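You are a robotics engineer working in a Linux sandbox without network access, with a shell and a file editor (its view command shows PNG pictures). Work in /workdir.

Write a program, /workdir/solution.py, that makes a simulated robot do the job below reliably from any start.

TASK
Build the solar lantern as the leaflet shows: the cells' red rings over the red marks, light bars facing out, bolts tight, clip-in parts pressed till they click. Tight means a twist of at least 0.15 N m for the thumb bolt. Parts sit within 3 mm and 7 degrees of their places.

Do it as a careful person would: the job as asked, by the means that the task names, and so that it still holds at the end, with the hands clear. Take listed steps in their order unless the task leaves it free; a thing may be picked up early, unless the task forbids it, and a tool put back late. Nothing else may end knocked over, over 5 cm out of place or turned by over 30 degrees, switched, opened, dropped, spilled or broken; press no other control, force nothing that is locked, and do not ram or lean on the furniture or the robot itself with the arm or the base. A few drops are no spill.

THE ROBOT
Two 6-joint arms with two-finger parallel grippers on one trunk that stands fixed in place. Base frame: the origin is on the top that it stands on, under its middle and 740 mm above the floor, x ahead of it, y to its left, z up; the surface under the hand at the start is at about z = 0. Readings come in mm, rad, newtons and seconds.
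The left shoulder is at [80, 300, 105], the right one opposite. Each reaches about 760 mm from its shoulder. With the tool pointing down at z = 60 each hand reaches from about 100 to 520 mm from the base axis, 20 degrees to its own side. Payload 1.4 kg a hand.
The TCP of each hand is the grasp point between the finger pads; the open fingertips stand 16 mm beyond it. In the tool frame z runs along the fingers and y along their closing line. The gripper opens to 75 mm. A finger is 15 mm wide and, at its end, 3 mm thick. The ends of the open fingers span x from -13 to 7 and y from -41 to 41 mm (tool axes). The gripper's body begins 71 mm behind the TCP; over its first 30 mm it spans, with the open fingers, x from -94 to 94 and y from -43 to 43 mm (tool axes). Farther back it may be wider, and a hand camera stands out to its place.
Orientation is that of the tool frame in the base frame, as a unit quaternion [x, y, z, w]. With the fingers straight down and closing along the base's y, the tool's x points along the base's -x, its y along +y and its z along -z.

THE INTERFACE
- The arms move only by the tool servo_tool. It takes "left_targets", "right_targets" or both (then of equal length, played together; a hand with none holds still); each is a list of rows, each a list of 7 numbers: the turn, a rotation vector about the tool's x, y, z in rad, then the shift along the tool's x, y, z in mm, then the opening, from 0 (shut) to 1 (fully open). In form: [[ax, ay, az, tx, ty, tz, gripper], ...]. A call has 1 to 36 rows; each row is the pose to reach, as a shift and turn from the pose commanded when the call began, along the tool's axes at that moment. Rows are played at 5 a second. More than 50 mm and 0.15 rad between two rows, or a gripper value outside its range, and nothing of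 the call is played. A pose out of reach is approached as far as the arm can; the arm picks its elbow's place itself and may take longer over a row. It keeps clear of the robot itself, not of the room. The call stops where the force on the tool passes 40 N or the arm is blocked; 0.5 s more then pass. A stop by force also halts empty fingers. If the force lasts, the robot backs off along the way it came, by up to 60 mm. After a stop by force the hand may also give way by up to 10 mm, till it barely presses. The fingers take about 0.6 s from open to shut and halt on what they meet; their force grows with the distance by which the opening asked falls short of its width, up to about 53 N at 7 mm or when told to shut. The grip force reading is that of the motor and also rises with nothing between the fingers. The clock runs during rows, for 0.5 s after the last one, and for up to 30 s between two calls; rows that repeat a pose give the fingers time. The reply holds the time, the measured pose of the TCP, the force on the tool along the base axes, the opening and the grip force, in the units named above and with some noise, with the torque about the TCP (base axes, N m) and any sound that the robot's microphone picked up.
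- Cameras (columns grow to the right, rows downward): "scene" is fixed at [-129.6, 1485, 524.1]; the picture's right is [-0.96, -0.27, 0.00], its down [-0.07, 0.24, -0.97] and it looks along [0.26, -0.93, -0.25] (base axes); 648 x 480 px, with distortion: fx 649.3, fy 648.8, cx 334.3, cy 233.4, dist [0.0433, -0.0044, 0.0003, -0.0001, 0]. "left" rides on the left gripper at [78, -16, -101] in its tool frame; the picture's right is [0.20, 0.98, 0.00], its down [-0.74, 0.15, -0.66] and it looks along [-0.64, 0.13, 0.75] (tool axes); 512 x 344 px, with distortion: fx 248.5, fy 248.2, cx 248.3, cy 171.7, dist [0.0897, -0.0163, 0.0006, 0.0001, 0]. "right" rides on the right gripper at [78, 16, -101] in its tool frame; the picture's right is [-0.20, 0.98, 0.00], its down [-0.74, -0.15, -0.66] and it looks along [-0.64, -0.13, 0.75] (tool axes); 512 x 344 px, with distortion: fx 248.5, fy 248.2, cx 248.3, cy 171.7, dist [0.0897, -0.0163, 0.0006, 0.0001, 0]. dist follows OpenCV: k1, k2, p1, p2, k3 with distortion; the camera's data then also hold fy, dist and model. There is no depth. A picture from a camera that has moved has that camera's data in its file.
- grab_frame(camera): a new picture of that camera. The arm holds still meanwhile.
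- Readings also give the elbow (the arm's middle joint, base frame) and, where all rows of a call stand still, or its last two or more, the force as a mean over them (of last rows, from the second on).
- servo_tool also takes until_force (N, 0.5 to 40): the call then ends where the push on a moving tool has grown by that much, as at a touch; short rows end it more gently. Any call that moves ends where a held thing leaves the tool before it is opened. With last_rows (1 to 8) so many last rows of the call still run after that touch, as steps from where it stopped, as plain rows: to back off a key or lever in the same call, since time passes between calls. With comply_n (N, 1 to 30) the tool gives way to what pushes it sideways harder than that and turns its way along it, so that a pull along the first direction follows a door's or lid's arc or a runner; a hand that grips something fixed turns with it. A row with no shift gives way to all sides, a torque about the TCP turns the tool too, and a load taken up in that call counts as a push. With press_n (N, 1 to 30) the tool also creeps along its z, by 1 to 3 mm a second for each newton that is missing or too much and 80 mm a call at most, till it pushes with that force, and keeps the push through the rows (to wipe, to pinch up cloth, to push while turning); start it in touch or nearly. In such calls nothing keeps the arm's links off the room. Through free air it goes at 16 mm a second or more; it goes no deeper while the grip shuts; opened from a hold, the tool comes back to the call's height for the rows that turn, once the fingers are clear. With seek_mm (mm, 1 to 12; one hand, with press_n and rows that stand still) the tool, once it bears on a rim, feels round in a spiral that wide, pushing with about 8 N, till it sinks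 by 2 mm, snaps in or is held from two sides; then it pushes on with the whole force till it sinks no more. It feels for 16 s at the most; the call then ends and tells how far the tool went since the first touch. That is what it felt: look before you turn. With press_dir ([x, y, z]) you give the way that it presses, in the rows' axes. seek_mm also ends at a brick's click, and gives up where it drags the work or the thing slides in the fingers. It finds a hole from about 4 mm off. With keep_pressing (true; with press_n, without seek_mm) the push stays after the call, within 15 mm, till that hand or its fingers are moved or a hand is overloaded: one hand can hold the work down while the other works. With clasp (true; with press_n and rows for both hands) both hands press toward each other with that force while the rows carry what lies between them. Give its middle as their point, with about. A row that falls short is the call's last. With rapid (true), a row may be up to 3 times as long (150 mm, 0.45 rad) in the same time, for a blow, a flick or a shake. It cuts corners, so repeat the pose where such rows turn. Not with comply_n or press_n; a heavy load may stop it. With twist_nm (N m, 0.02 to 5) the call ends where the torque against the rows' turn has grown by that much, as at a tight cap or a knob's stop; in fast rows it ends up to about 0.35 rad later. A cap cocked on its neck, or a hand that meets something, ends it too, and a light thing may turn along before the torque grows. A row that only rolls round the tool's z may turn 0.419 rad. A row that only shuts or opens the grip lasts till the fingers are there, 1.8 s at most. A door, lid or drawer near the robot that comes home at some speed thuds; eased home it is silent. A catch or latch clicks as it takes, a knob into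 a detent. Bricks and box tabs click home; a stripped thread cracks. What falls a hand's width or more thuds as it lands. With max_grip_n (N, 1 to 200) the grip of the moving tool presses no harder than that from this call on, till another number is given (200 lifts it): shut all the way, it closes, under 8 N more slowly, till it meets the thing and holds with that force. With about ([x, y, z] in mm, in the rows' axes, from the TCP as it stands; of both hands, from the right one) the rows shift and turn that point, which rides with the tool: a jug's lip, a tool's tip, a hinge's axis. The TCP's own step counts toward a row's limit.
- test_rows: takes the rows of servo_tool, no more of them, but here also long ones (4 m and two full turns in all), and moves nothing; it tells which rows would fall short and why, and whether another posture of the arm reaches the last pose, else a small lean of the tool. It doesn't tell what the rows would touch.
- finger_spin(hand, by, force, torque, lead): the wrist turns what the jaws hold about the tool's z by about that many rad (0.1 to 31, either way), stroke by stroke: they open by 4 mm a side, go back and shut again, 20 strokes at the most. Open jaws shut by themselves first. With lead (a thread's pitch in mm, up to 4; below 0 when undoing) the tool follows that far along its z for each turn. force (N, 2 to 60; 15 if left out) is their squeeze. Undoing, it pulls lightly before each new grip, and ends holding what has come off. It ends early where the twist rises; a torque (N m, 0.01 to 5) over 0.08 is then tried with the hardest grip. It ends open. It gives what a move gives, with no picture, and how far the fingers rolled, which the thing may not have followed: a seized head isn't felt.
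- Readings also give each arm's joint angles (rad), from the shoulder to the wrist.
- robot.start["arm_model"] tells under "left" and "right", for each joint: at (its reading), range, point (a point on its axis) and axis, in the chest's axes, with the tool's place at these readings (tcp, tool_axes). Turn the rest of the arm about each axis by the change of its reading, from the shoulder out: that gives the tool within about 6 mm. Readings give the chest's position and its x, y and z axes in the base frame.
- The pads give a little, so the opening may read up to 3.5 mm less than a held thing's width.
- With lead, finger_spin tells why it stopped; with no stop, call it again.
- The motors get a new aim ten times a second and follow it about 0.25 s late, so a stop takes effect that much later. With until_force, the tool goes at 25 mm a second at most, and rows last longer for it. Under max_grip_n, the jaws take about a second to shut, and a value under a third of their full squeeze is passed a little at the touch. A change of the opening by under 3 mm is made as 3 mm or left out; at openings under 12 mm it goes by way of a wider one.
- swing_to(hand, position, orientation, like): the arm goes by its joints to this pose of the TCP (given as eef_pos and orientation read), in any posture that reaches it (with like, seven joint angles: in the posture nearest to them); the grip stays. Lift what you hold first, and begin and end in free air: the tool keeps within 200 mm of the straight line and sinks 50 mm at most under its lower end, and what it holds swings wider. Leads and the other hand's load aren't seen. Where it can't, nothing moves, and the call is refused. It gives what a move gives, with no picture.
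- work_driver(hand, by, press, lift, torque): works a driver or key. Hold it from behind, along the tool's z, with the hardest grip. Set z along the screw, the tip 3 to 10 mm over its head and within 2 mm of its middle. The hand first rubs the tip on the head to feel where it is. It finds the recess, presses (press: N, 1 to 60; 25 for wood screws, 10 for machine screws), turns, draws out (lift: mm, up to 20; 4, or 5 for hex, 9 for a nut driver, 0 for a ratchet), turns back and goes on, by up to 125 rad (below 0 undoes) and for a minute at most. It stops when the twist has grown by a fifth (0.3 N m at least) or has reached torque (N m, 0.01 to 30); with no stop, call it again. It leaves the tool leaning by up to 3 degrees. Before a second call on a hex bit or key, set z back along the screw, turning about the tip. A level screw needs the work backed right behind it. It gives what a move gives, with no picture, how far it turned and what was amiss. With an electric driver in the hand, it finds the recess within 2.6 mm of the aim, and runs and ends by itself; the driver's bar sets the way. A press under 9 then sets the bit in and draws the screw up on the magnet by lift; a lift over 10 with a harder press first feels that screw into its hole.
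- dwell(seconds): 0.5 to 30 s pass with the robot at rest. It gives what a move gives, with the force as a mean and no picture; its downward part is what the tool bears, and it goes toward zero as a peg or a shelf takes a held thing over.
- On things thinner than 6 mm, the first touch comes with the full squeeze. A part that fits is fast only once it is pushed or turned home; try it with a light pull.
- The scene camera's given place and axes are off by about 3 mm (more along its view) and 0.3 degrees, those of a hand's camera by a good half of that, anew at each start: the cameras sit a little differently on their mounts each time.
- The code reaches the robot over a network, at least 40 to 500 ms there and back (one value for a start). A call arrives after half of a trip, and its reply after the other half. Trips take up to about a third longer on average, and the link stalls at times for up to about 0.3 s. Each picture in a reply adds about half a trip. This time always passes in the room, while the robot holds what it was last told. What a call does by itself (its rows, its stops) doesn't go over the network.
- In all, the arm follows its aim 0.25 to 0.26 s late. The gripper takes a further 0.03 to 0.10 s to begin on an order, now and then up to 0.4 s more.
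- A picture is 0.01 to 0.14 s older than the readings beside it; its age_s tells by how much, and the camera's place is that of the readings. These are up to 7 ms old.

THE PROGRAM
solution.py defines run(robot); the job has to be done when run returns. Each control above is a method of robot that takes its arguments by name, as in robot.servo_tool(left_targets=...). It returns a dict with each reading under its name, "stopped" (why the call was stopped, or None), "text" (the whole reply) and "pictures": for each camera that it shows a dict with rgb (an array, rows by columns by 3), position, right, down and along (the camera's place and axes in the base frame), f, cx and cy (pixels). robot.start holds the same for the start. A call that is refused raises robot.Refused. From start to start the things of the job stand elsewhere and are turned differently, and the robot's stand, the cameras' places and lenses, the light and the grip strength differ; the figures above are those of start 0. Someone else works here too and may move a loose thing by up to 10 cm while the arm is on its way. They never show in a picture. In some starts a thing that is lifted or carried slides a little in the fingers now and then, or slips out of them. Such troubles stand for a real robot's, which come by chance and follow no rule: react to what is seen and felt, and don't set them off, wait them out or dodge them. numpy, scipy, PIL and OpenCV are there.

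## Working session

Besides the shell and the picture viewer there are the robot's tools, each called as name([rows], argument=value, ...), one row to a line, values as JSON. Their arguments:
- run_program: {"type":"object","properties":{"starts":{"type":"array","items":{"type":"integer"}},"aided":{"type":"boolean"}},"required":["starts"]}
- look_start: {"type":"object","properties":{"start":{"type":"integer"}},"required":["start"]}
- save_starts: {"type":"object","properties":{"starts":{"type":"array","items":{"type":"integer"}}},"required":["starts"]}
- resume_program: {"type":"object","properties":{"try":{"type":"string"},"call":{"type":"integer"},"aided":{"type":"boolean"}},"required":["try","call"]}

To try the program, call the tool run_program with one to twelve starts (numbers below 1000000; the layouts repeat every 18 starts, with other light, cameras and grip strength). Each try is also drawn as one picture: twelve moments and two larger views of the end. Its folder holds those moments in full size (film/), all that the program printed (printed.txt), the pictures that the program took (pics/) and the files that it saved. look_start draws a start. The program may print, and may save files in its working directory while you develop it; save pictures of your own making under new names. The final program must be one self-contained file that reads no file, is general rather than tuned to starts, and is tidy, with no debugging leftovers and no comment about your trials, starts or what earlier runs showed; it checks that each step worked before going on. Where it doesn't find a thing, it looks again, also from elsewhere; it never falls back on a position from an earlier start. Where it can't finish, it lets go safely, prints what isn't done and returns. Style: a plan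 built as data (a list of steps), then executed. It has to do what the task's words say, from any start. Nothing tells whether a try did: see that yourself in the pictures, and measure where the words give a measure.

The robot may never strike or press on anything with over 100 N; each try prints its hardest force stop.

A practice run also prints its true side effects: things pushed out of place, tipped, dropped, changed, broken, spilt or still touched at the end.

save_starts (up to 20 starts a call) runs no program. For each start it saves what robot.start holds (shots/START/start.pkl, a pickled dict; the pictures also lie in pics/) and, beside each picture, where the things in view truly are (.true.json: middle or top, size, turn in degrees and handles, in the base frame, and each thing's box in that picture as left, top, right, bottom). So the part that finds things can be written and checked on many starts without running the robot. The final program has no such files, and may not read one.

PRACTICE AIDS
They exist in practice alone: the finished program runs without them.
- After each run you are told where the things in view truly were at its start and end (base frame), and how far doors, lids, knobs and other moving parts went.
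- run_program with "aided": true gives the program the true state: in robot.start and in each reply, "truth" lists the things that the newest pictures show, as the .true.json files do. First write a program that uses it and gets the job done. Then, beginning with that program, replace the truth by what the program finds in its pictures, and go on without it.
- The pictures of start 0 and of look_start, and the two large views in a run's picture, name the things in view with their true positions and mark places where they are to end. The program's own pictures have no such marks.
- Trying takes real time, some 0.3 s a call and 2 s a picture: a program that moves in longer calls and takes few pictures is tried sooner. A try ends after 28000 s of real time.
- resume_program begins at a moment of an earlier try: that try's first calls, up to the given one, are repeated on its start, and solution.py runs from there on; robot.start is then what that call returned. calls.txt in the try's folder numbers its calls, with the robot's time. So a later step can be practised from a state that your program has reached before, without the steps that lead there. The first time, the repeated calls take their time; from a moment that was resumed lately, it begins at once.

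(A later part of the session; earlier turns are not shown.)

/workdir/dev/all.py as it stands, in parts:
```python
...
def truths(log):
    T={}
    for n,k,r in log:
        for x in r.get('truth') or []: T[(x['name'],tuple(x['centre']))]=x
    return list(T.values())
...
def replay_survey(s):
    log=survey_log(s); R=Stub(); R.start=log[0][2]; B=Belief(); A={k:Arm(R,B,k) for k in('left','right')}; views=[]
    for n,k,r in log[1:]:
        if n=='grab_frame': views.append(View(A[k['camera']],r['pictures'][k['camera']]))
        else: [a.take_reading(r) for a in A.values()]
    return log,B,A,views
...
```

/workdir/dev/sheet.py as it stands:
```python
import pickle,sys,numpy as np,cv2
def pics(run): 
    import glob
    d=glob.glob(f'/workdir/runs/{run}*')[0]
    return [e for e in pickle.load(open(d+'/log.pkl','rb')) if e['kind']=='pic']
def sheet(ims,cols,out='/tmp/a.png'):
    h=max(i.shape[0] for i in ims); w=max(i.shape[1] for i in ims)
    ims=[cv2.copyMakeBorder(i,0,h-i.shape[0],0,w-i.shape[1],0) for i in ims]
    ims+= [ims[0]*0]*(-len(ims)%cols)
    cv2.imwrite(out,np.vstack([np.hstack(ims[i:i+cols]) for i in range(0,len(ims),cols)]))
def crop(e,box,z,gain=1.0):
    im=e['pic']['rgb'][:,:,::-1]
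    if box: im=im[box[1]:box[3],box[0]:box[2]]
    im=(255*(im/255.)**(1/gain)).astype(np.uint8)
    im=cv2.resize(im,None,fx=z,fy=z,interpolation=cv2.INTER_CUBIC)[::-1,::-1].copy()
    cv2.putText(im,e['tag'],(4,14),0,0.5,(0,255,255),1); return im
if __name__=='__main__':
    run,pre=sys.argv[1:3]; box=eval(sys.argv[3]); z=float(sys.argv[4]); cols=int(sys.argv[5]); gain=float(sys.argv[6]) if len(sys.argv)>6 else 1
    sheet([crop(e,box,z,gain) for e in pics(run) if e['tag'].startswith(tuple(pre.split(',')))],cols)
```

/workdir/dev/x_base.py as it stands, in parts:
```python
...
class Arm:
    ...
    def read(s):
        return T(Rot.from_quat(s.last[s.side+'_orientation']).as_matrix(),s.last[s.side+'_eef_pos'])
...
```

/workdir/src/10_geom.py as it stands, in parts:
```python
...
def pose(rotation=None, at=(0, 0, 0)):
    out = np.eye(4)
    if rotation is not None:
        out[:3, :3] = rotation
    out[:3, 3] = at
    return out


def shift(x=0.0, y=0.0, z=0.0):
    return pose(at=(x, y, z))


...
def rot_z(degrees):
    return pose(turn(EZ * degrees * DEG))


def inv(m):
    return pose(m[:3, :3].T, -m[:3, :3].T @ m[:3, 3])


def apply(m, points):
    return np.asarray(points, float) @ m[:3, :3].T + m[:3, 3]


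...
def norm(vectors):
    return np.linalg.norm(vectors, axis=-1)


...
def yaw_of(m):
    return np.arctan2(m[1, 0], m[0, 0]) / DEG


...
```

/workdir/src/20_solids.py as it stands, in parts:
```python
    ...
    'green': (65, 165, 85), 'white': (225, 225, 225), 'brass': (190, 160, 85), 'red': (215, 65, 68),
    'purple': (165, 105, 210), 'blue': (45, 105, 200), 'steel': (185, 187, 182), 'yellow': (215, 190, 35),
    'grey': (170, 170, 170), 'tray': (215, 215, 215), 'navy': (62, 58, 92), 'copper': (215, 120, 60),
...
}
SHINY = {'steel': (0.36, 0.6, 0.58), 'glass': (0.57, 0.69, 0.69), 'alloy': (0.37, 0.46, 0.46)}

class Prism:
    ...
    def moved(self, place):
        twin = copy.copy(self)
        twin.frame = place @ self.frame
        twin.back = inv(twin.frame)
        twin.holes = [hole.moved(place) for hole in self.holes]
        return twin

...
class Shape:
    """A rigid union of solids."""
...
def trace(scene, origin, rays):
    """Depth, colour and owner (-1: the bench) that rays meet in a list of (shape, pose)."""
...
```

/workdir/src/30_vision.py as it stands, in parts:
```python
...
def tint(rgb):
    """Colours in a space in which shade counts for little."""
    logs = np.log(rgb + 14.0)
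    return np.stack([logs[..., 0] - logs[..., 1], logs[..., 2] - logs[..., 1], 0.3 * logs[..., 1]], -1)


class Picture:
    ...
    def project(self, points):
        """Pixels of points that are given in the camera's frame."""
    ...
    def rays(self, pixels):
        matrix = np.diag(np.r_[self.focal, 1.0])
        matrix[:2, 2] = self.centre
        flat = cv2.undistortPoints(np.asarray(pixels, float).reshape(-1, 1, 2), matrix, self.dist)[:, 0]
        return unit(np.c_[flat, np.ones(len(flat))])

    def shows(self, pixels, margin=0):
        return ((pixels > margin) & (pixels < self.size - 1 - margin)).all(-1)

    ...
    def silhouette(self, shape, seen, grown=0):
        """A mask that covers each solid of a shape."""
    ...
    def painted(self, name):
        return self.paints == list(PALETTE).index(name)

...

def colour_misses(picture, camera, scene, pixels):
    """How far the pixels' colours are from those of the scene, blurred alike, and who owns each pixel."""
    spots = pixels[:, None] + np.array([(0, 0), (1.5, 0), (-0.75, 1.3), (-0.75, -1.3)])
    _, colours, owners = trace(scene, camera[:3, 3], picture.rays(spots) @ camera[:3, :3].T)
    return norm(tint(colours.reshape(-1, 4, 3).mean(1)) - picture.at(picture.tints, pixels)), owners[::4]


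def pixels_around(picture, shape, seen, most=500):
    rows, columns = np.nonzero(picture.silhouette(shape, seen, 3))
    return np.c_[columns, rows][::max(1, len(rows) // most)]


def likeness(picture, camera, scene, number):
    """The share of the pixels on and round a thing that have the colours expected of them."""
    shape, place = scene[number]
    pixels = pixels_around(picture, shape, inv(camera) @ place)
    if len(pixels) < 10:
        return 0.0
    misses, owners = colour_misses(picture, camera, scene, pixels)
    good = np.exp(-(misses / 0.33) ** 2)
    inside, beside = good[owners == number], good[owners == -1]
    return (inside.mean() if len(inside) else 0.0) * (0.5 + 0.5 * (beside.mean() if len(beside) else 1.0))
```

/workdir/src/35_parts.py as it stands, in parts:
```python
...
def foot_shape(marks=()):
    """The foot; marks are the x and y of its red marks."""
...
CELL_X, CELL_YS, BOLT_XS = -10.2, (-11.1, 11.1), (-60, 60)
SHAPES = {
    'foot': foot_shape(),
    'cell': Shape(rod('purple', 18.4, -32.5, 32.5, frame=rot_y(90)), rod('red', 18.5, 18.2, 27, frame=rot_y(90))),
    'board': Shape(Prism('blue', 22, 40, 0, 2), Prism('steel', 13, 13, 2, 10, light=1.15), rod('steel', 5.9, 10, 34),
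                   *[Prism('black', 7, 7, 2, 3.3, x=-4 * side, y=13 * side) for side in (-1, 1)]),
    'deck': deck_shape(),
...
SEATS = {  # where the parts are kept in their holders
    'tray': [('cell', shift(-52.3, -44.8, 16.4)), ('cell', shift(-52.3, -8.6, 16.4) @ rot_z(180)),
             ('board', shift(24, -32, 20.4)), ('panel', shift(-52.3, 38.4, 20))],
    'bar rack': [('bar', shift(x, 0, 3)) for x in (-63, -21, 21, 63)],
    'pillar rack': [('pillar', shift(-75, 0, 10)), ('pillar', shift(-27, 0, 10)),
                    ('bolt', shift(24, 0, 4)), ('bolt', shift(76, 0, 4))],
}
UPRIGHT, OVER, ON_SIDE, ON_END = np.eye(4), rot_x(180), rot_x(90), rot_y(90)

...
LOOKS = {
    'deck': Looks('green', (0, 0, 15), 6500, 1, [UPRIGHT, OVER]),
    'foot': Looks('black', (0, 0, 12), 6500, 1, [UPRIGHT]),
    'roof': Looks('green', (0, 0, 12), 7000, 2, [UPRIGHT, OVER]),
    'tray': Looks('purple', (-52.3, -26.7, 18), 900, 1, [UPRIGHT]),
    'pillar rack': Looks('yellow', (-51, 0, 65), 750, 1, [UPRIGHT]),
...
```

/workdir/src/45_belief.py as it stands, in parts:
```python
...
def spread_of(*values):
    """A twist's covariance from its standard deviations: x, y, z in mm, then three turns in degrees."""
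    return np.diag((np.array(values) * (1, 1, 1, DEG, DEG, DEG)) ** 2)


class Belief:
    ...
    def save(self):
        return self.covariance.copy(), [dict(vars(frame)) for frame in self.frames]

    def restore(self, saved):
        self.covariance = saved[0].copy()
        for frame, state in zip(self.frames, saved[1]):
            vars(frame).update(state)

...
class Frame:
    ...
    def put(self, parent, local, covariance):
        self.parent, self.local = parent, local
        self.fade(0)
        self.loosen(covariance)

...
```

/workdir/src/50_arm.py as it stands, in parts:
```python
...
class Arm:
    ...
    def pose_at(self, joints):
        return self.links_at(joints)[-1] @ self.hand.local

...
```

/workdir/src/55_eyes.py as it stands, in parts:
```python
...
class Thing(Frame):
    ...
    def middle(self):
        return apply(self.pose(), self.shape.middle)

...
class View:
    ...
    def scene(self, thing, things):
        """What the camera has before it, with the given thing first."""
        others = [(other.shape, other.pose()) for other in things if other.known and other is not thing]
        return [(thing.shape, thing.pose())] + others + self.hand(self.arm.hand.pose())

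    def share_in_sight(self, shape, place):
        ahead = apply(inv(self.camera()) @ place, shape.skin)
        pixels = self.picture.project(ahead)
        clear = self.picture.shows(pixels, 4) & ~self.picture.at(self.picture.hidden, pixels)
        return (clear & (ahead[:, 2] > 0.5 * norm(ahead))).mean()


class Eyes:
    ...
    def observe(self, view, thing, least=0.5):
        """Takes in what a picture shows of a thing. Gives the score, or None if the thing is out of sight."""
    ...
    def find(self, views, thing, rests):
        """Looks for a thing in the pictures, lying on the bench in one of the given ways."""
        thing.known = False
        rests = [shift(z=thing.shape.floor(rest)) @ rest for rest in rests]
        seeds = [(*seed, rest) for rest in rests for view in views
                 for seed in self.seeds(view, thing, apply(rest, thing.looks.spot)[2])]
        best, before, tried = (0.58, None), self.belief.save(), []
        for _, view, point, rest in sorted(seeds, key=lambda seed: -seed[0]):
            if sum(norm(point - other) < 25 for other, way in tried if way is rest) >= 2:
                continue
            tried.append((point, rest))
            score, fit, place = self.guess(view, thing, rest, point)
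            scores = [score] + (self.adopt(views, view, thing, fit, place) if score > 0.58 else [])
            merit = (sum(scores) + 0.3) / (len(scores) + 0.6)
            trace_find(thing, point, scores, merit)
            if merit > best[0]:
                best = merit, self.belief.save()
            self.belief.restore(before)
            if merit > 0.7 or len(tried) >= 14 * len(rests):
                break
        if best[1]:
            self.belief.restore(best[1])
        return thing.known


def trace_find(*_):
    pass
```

View /tmp/a.png

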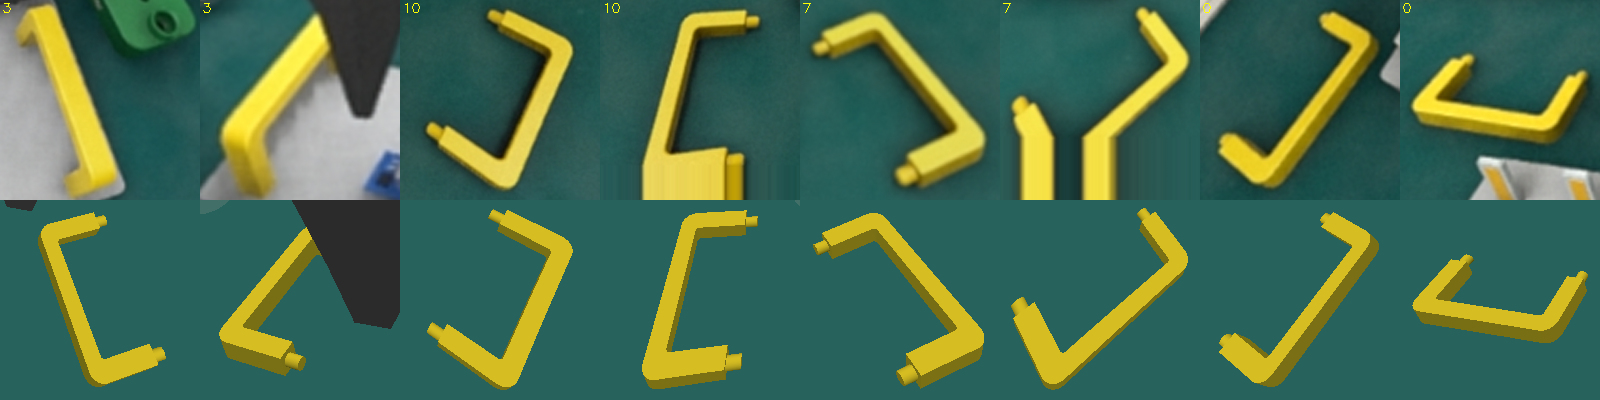

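```bash
cd /workdir
cat > dev/ed.py <<'E'
def sub(f,a,b,c=1):
    f=f if '/' in f else __import__('glob').glob(f'/workdir/src/{f}*.py')[0]
    s=open(f).read(); assert a in s,(f,a); open(f,'w').write(s.replace(a,b) if c==0 else s.replace(a,b,c))
def between(f,a,b,new):
    "replaces from the start of a up to (not including) b; b=None: to the end"
    f=f if '/' in f else __import__('glob').glob(f'/workdir/src/{f}*.py')[0]
    s=open(f).read(); i=s.index(a); j=len(s) if b is None else s.index(b,i+1); open(f,'w').write(s[:i]+new+s[j:])
E
python3 - <<'E'
exec(open('/workdir/dev/ed.py').read())
sub('20',"'yellow': (215, 190, 35)","'yellow': (230, 203, 58)")
sub('20',"'alloy': (0.37, 0.46, 0.46)}","'alloy': (0.37, 0.46, 0.46),\n         'yellow': (0.72, 0.68, 0.45)}")
sub('30',"np.log(rgb + 14.0)","np.log(rgb + 32.0)")
sub('30',"0.3 * logs[..., 1]]","0.33 * logs[..., 1]]")
sub('30',"(misses / 0.33)","(misses / 0.28)")
between('30','def colour_misses','def pixels_around','''def expected_tints(picture, camera, scene, pixels):
    """The colours that a scene gives the pixels, with a camera's blur, and who owns each pixel."""
    spots = pixels[:, None] + np.array([(0, 0), (1.4, 0), (-0.7, 1.2), (-0.7, -1.2)])
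    _, colours, owners = trace(scene, camera[:3, 3], picture.rays(spots) @ camera[:3, :3].T)
    return tint(colours.reshape(-1, 4, 3).mean(1)), owners[::4]


''')
sub('30',"""    misses, owners = colour_misses(picture, camera, scene, pixels)
    good = np.exp(-(misses / 0.28) ** 2)""","""    tints, owners = expected_tints(picture, camera, scene, pixels)
    good = np.exp(-(norm(tints - picture.at(picture.tints, pixels)) / 0.28) ** 2)""")
sub('35',"UPRIGHT, OVER, ON_SIDE","SPARE_SEATS = {'handle': shift(44.3, 38.5, 12.6), 'stopper': shift(72.5, -31.8, 6.8)}  # in the tray\nUPRIGHT, OVER, ON_SIDE")
between('55','def trace_find',None,'''    def prefer(self, views, thing, options):
        """Picks the (shape, turn) that the pictures show among look-alikes. Gives its number and its lead."""
        errors = np.zeros(len(options))
        for view in self.best_views(views, thing, 3):
            fit, score = self.fit(view, thing)
            if not fit or score < 0.4:
                continue
            picture, camera, others = view.picture, view.camera(), view.scene(thing, self.things)[1:]
            pixels = pixels_around(picture, thing.shape, inv(camera) @ fit.place, 5000)
            tints = np.array([expected_tints(picture, camera, [(shape, fit.place @ way)] + others, pixels)[0]
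                              for shape, way in options])
            telling = norm(tints - tints.mean(0)).max(0) > 0.07
            misses = norm(tints - picture.at(picture.tints, pixels))[:, telling]
            errors += np.minimum(misses, 0.8).sum(1) / (telling.sum() + 10)
        order = np.argsort(errors)
        return order[0], errors[order[1]] - errors[order[0]]

    @staticmethod
    def best_views(views, thing, count):
        shares = [(view.share_in_sight(thing.shape, thing.pose()), view) for view in views]
        shares = [(norm(view.camera()[:3, 3] - thing.middle()) / share, view) for share, view in shares if share > 0.5]
        return [view for span, view in sorted(shares, key=lambda pair: pair[0])[:count] if span < 600]


def trace_find(*_):
    pass
''')
sub('55',"        return thing.known\n\n\n    def prefer","        return thing.known\n\n    def prefer")
E
cat > src/57_clutter.py <<'E'
# ---------------------------------------------------------------- what else stands on the bench

CELL = 8.0
GRID_LOW, GRID_SIZE = np.array([-60.0, -700.0, 0.0]), (108, 205, 42)
LEAFLET_SLOPE = 2.6


class Clutter:
    """Space is taken to be filled over every spot that no picture shows as bare bench or as part of the kit."""

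    def __init__(self):
        self.notes = []
        self.distances = self.bare = None

    def note(self, view, things):
        picture, camera = view.picture, view.camera()
        kit = picture.hidden.copy()
        for thing in things:
            if thing.known:
                kit |= picture.silhouette(thing.shape, inv(camera) @ thing.pose(), 5)
        bench = cv2.erode(picture.painted('table').astype(np.uint8), np.ones((3, 3)))
        bench = cv2.morphologyEx(bench, cv2.MORPH_OPEN, np.ones((5, 5))) > 0
        near_bench = cv2.dilate(bench.astype(np.uint8), np.ones((7, 7))) > 0
        paper = picture.rgb.min(2) > 165
        self.notes.append((view, np.select([bench, kit | near_bench, paper], [1, 0, 3], 2).astype(np.uint8)))
        self.distances = None

    def sights(self, points):
        """For each point, how often it was seen against nothing known, the bench, some thing and paper."""
        counts = np.zeros((len(points), 4))
        for view, classes in self.notes:
            ahead = apply(inv(view.arm.pose_at(view.joints) @ view.arm.camera.local), points)
            rows = np.flatnonzero((ahead[:, 2] > 0.55 * norm(ahead)) & (norm(ahead) < 800))
            pixels = view.picture.project(ahead[rows])
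            counts[rows, view.picture.at(classes, pixels) * view.picture.shows(pixels)] += 1
        return counts

    def rebuild(self):
        cells = GRID_LOW + CELL * np.moveaxis(np.indices(GRID_SIZE), 0, -1)
        _, bench, other, paper = self.sights(cells[:, :, 0].reshape(-1, 3)).T.reshape(4, *GRID_SIZE[:2])
        taken = ((bench == 0) & (other + paper > 0)).astype(np.uint8)
        taken = cv2.morphologyEx(taken, cv2.MORPH_OPEN, np.ones((2, 2)), anchor=(0, 0)) & taken
        white = cv2.blur(paper * taken, (9, 9)) > 0.4 * cv2.blur((paper + other) * taken, (9, 9))
        rows = np.arange(GRID_SIZE[0])[:, None]
        behind = CELL * (rows - np.maximum.accumulate(np.where(taken, -1, rows), 0))
        heights = np.where(white, LEAFLET_SLOPE * behind, 70) * taken
        filled = cells[..., 2] < heights[..., None]
        filled[filled] = self.sights(cells[filled])[:, 1] == 0
        self.distances = distance_transform_edt(~filled, CELL).astype(np.float32) - CELL / 2
        self.bare, self.heights = bench > 0, (filled * cells[..., 2]).max(2)

    def distance(self, points):
        if self.distances is None:
            self.rebuild()
        return map_coordinates(self.distances, ((points - GRID_LOW) / CELL).T, order=1, mode='nearest')

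    def is_bare(self, points):
        """Whether the bench has been seen under each point."""
        self.distance(points[:1])
        return map_coordinates(self.bare * 1.0, ((points - GRID_LOW)[:, :2] / CELL).T, order=0) > 0
E
cat > dev/t_find.py <<'E'
exec(open('/workdir/dev/all.py').read())
V='-v' in sys.argv
def trace_find(thing,point,scores,merit):
    LOG.append(merit)
    if V: print('    ',thing.kind,point[:2].round(),np.array(scores),round(merit,2))
for s in [int(a) for a in sys.argv[1:] if a!='-v']:
    log,B,A,views=replay_survey(s)
    things=[Thing(B,k) for k in list(LOOKS)[:12]]; E=Eyes(B,things); t0=time.time(); out=[]; M={}
    for t in things[:12]:
        LOG=[]; M[t]=LOG
        if t.kind in SEATS: t.shape=Shape(*t.shape.solids,*[x.moved(p) for k,p in SEATS[t.kind] for x in SHAPES[k].solids])
        if t.kind in SPARE_SEATS:
            sv=B.save(); t.put(things[3],SPARE_SEATS[t.kind],spread_of(.6,.6,.4,1,1,1)); t.known=True
            sc=[E.observe(v,t) or 0 for v in E.best_views(views,t,3)]; out.append(f'[{t.kind} tray {np.array(sc)}]')
            if np.mean(sc)>0.58: continue
            B.restore(sv)
        E.find(views,t,t.looks.rests[:1])
        if t.kind in SEATS:
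            t.shape=SHAPES[t.kind]
            for k,p in SEATS[t.kind]:
                c=Thing(B,k); c.put(t,p,spread_of(.5,.5,.4,.7,.7,1)); c.known=True; things.append(c)
    for t in things:
        if t.kind in('deck','cell','bar'):
            k,lead=E.prefer(views,t,[(t.shape,UPRIGHT),(t.shape,rot_z(180))]); out.append(f'{t.kind[0]}{k}:{lead:.2f}')
            if k: t.local=t.local@rot_z(180)
        if t.kind=='foot':
            for y in CELL_YS:
                k,lead=E.prefer(views,t,[(foot_shape([(CELL_X+d,y)]),UPRIGHT) for d in(24.6,-24.6)]); out.append(f'm{k}:{lead:.2f}')
    T=truths(log)
    for t in things[:12]:
        x=[x for x in T if x['name'].endswith(t.kind)]
        e=f"{norm(t.middle()[:2]-x[0]['centre'][:2]):.0f}" if x and t.known else '?' if t.known else 'MISSING'
        if x and t.known and t.looks.turns and t.kind not in('stopper','handle'):
            c=360/t.looks.turns; e+=f"/{(yaw_of(t.pose())-x[0]['yaw']+c/2)%c-c/2:.0f}"
        out.append(f"{t.kind[:4]} {e} ({max(M[t]+[0]):.2f},{len(M[t])})")
    print(s,f'{time.time()-t0:.0f}s',' '.join(out),flush=True)
    for v in views: v.picture.slopes={}
    pickle.dump((B,A,views,things),open(f'/tmp/w{s}.pkl','wb'))
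E
(python3 dev/t_find.py 0 1 2 3 4 5 6 7 8 > /tmp/f1.txt 2>&1 &  python3 dev/t_find.py 9 10 11 12 13 14 15 16 17 > /tmp/f2.txt 2>&1; wait); cat /tmp/f1.txt /tmp/f2.txt
```

```text
0 19s [handle tray [0.04 0.06 0.03]] [stopper tray [0.06 0.07 0.06]] d1:0.14 m0:1.36 m0:1.46 c0:0.72 c0:0.69 b0:0.92 b0:1.10 b0:1.18 b0:0.98 deck 10/-1 (0.74,5) foot 7/-1 (0.77,2) roof 10/-1 (0.76,3) tray ? (0.75,1) pill ? (0.72,7) bar  ? (0.74,1) hand ? (0.72,1) disc 4 (0.82,1) glob 3 (0.78,1) core 10/-0 (0.80,1) stop 4 (0.77,1) knob 6 (0.78,1)
1 21s [handle tray [0.03 0.01]] [stopper tray [0.07 0.05 0.05]] d1:0.09 m0:1.37 m0:1.36 c0:0.27 c0:0.62 b0:1.13 b0:1.27 b0:1.21 b0:1.08 deck 7/-0 (0.73,5) foot 5/-0 (0.76,1) roof 6/-0 (0.68,11) tray ? (0.74,2) pill ? (0.71,5) bar  ? (0.75,1) hand ? (0.77,1) disc 3 (0.79,1) glob 5 (0.88,1) core 4/-0 (0.79,1) stop 6 (0.76,1) knob 4 (0.75,1)
2 30s [handle tray [0.03 0.01]] [stopper tray [0.07 0.05 0.06]] d0:0.01 m0:0.97 m0:1.00 c0:0.68 c0:0.61 b0:1.14 b0:1.14 b0:1.09 b0:1.10 deck 3/-0 (0.70,14) foot 4/0 (0.78,1) roof 4/-0 (0.71,5) tray ? (0.70,1) pill ? (0.65,14) bar  ? (0.75,1) hand ? (0.74,1) disc 4 (0.81,1) glob 5 (0.87,1) core 5/0 (0.79,1) stop 2 (0.76,1) knob 3 (0.83,1)
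3 27s [handle tray [0.61]] [stopper tray [0.06 0.08 0.13]] d0:0.09 m0:1.37 m0:1.36 c0:1.18 c0:1.11 b0:1.10 b0:0.64 b0:0.81 b0:0.74 deck 12/0 (0.68,13) foot 9/1 (0.78,1) roof 12/0 (0.73,1) tray ? (0.72,1) pill ? (0.70,12) bar  ? (0.73,3) hand ? (0.00,0) disc 10 (0.84,1) glob 5 (0.80,2) core 8/1 (0.81,1) stop ? (0.69,5) knob 10 (0.81,1)
4 21s [handle tray [0.03 0.07 0.02]] [stopper tray [0.09 0.05 0.09]] d0:0.02 m0:1.53 m0:1.53 c0:1.12 c0:1.04 b0:1.13 b0:0.99 b0:1.09 b0:1.11 deck 4/0 (0.71,1) foot 3/1 (0.76,1) roof 3/-0 (0.73,2) tray ? (0.79,1) pill ? (0.66,14) bar  ? (0.77,1) hand ? (0.73,1) disc 4 (0.76,2) glob 4 (0.79,6) core 4/-0 (0.72,2) stop 3 (0.79,1) knob 5 (0.84,1)
5 24s [handle tray [0.01 0.01]] [stopper tray [0.04 0.   0.  ]] d0:0.25 m0:0.79 m0:0.80 c0:0.80 c0:0.78 b0:1.07 b0:1.04 b0:0.98 b0:1.10 deck 11/1 (0.72,1) foot 10/1 (0.75,1) roof 12/-0 (0.75,4) tray ? (0.78,1) pill ? (0.62,14) bar  ? (0.76,1) hand MISSING (0.56,9) disc 9 (0.85,1) glob 10 (0.78,2) core 10/-0 (0.78,6) stop ? (0.75,1) knob 11 (0.82,1)
6 30s [handle tray [0.04]] [stopper tray [0.05 0.   0.07]] d1:0.01 m0:1.33 m0:1.29 c0:1.15 c0:1.11 b0:1.08 b0:0.95 b0:0.82 b0:0.97 deck 3/-0 (0.69,14) foot 3/-1 (0.74,1) roof 5/-1 (0.73,1) tray ? (0.79,1) pill ? (0.63,14) bar  ? (0.72,1) hand ? (0.65,8) disc 4 (0.74,1) glob 3 (0.84,1) core 5/-0 (0.79,1) stop ? (0.74,1) knob 4 (0.76,1)
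7 25s [handle tray [0.04 0.04]] [stopper tray [0.07 0.09 0.06]] d0:0.03 m0:1.01 m0:0.98 c0:0.69 c0:1.04 b0:0.80 b0:0.78 b0:1.06 b0:0.55 deck 13/1 (0.68,14) foot 9/1 (0.76,2) roof 14/0 (0.76,3) tray ? (0.71,1) pill ? (0.70,4) bar  ? (0.75,1) hand ? (0.66,9) disc 6 (0.80,1) glob 10 (0.81,1) core 9/1 (0.74,3) stop 14 (0.72,1) knob 9 (0.78,1)
8 23s [handle tray [0.02 0.06 0.03]] [stopper tray [0.07 0.   0.12]] d0:0.06 m0:1.21 m0:1.46 c0:0.97 c0:1.20 b0:1.11 b0:1.07 b0:1.13 b0:1.06 deck 11/1 (0.74,3) foot 7/0 (0.77,2) roof 13/0 (0.79,3) tray ? (0.76,1) pill ? (0.65,14) bar  ? (0.76,1) hand ? (0.72,1) disc 10 (0.84,1) glob 8 (0.81,3) core 8/0 (0.81,2) stop 12 (0.77,1) knob 11 (0.85,1)
9 32s [handle tray [0.02 0.01 0.04]] [stopper tray [0.06 0.1  0.05]] d0:0.00 m0:0.87 m0:0.91 c0:0.96 c0:1.05 b0:0.89 b0:0.88 b0:0.51 b0:0.57 deck 7/0 (0.75,6) foot 5/-1 (0.73,1) roof 6/0 (0.76,3) tray ? (0.77,1) pill ? (0.60,14) bar  ? (0.72,2) hand MISSING (0.53,14) disc 6 (0.83,2) glob 5 (0.83,2) core 6/-1 (0.68,14) stop ? (0.75,1) knob 7 (0.81,2)
10 27s [handle tray [0.02 0.02 0.03]] [stopper tray [0.08 0.09 0.11]] d0:0.02 m0:0.53 m0:0.52 c0:0.83 c0:0.92 b0:1.19 b0:1.16 b0:1.10 b0:1.11 deck 3/179 (0.70,5) foot 3/0 (0.76,1) roof 2/-0 (0.69,10) tray ? (0.72,1) pill MISSING (0.58,14) bar  ? (0.73,1) hand ? (0.72,1) disc 2 (0.81,1) glob 4 (0.59,14) core 3/-1 (0.74,2) stop 6 (0.65,6) knob 0 (0.77,1)
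11 36s [handle tray [0.04 0.02]] [stopper tray [0.05 0.06 0.1 ]] d0:0.07 m0:0.95 m0:0.96 c0:0.69 c0:0.64 b0:1.15 b0:1.12 b0:0.90 b0:0.86 deck 23/2 (0.68,14) foot 16/1 (0.74,1) roof 24/1 (0.70,11) tray ? (0.68,4) pill ? (0.68,14) bar  ? (0.73,1) hand ? (0.77,1) disc 7 (0.85,1) glob 13 (0.83,1) core 19/1 (0.74,1) stop 18 (0.72,1) knob 17 (0.82,1)
12 22s [handle tray [0.05 0.   0.02]] [stopper tray [0.07 0.06 0.08]] d0:0.01 m0:1.19 m0:1.18 c0:0.30 c0:0.29 b0:1.00 b0:1.15 b0:0.86 b0:0.66 deck 7/-0 (0.73,13) foot 7/-0 (0.75,2) roof 9/-0 (0.78,3) tray ? (0.71,1) pill ? (0.71,7) bar  ? (0.73,1) hand ? (0.76,1) disc 7 (0.79,1) glob 7 (0.82,2) core 6/-0 (0.76,1) stop ? (0.78,1) knob 8 (0.81,2)
13 32s [handle tray [0.03 0.02 0.02]] [stopper tray [0.05 0.1 ]] d0:0.01 m0:1.44 m0:1.44 c0:0.53 c0:0.93 b0:0.73 b0:0.49 b0:0.95 b0:0.55 deck 7/1 (0.70,12) foot 8/1 (0.74,1) roof 8/1 (0.70,3) tray ? (0.74,1) pill ? (0.61,14) bar  ? (0.75,1) hand MISSING (0.43,14) disc 6 (0.75,2) glob 7 (0.83,1) core 6/0 (0.76,2) stop 7 (0.76,1) knob 10 (0.70,1)
14 22s [handle tray [0.03]] [stopper tray [0.06 0.07 0.11]] d0:0.08 m0:1.47 m0:1.51 c0:1.10 c0:1.04 b0:1.11 b0:0.92 b0:1.13 b0:0.99 deck 1/-0 (0.72,1) foot 2/-0 (0.77,1) roof 1/-0 (0.70,2) tray ? (0.77,1) pill ? (0.69,14) bar  ? (0.74,1) hand ? (0.70,8) disc 4 (0.86,1) glob 1 (0.86,1) core 3/-0 (0.70,2) stop 4 (0.74,1) knob 4 (0.76,1)
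15 32s [handle tray [0.04 0.03 0.03]] [stopper tray [0.06 0.07 0.  ]] d1:0.13 m0:0.90 m0:0.90 c0:0.26 c0:0.66 b0:1.07 b0:1.06 b0:1.04 b0:1.17 deck 3/0 (0.74,5) foot 2/0 (0.72,2) roof 3/0 (0.73,6) tray ? (0.67,4) pill ? (0.69,14) bar  ? (0.75,1) hand ? (0.67,8) disc 4 (0.78,1) glob 1 (0.85,1) core 2/-1 (0.73,5) stop 5 (0.72,1) knob 3 (0.75,1)
16 28s [handle tray [0.08 0.04 0.06]] [stopper tray [0.04 0.06 0.05]] d1:0.02 m0:0.68 m0:0.67 c0:0.64 c0:0.27 b0:1.08 b0:1.21 b0:0.99 b0:1.07 deck 9/-1 (0.70,6) foot 11/-1 (0.74,1) roof 9/-0 (0.72,7) tray ? (0.69,4) pill ? (0.65,14) bar  ? (0.74,1) hand ? (0.70,1) disc 15 (0.70,2) glob 11 (0.82,1) core 12/-1 (0.77,1) stop ? (0.75,1) knob 13 (0.81,1)
17 30s [handle tray [0.04 0.05]] [stopper tray [0.07 0.07 0.1 ]] d0:0.05 m0:0.93 m0:1.11 c0:1.16 c0:0.75 b0:0.61 b0:0.95 b0:0.73 b0:0.52 deck 13/-1 (0.72,3) foot 7/-1 (0.72,1) roof 13/-2 (0.68,10) tray ? (0.74,1) pill ? (0.67,14) bar  ? (0.68,12) hand ? (0.74,1) disc 9 (0.80,1) glob 11 (0.83,2) core 12/-1 (0.74,3) stop 8 (0.69,4) knob 10 (0.79,1)
```

```bash
cd /workdir && cat >> dev/all.py <<'E'
def draw_map(C,things,tag='',z=3):
    C.distance(np.zeros((1,3))); h=C.heights
    im=np.zeros(h.shape+(3,),np.uint8); im[C.bare]=(80,80,20); im[h>0]=cv2.applyColorMap(np.clip(h,0,255).astype(np.uint8),cv2.COLORMAP_AUTUMN)[h>0]; im[h>160]=(200,200,200)
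    im=cv2.resize(im,None,fx=z,fy=z,interpolation=cv2.INTER_NEAREST)
    for t in things:
        if t.known:
            for p in apply(t.pose(),t.shape.skin):
                q=((p-GRID_LOW)/CELL+0.5)*z; im[int(np.clip(q[0],0,im.shape[0]-1)),int(np.clip(q[1],0,im.shape[1]-1))]=(255,255,0) if t.kind not in('handle','core','knob','stopper','disc','globe') else (255,0,255)
    im=im[::-1,::-1].copy(); cv2.putText(im,tag,(4,14),0,0.5,(0,255,255),1); return im
E
cat > /tmp/t1.py <<'E'
exec(open('/workdir/dev/all.py').read())
ims=[]
for s in (0,3,5,7,9,10,13,14,11):
    B,A,views,things=pickle.load(open(f'/tmp/w{s}.pkl','rb')); C=Clutter()
    for v in views: C.note(v,things)
    t0=time.time(); ims.append(draw_map(C,things,str(s))); print(time.time()-t0)
sheet(ims,3)
E
time python3 /tmp/t1.py
```

```text
0.4638381004333496
0.4438450336456299
0.3967278003692627
0.38652682304382324
0.3539407253265381
0.3636190891265869
0.3923015594482422
0.4263331890106201
0.4055171012878418
real	0m6.557s
user	0m5.912s
sys	0m0.506s
```

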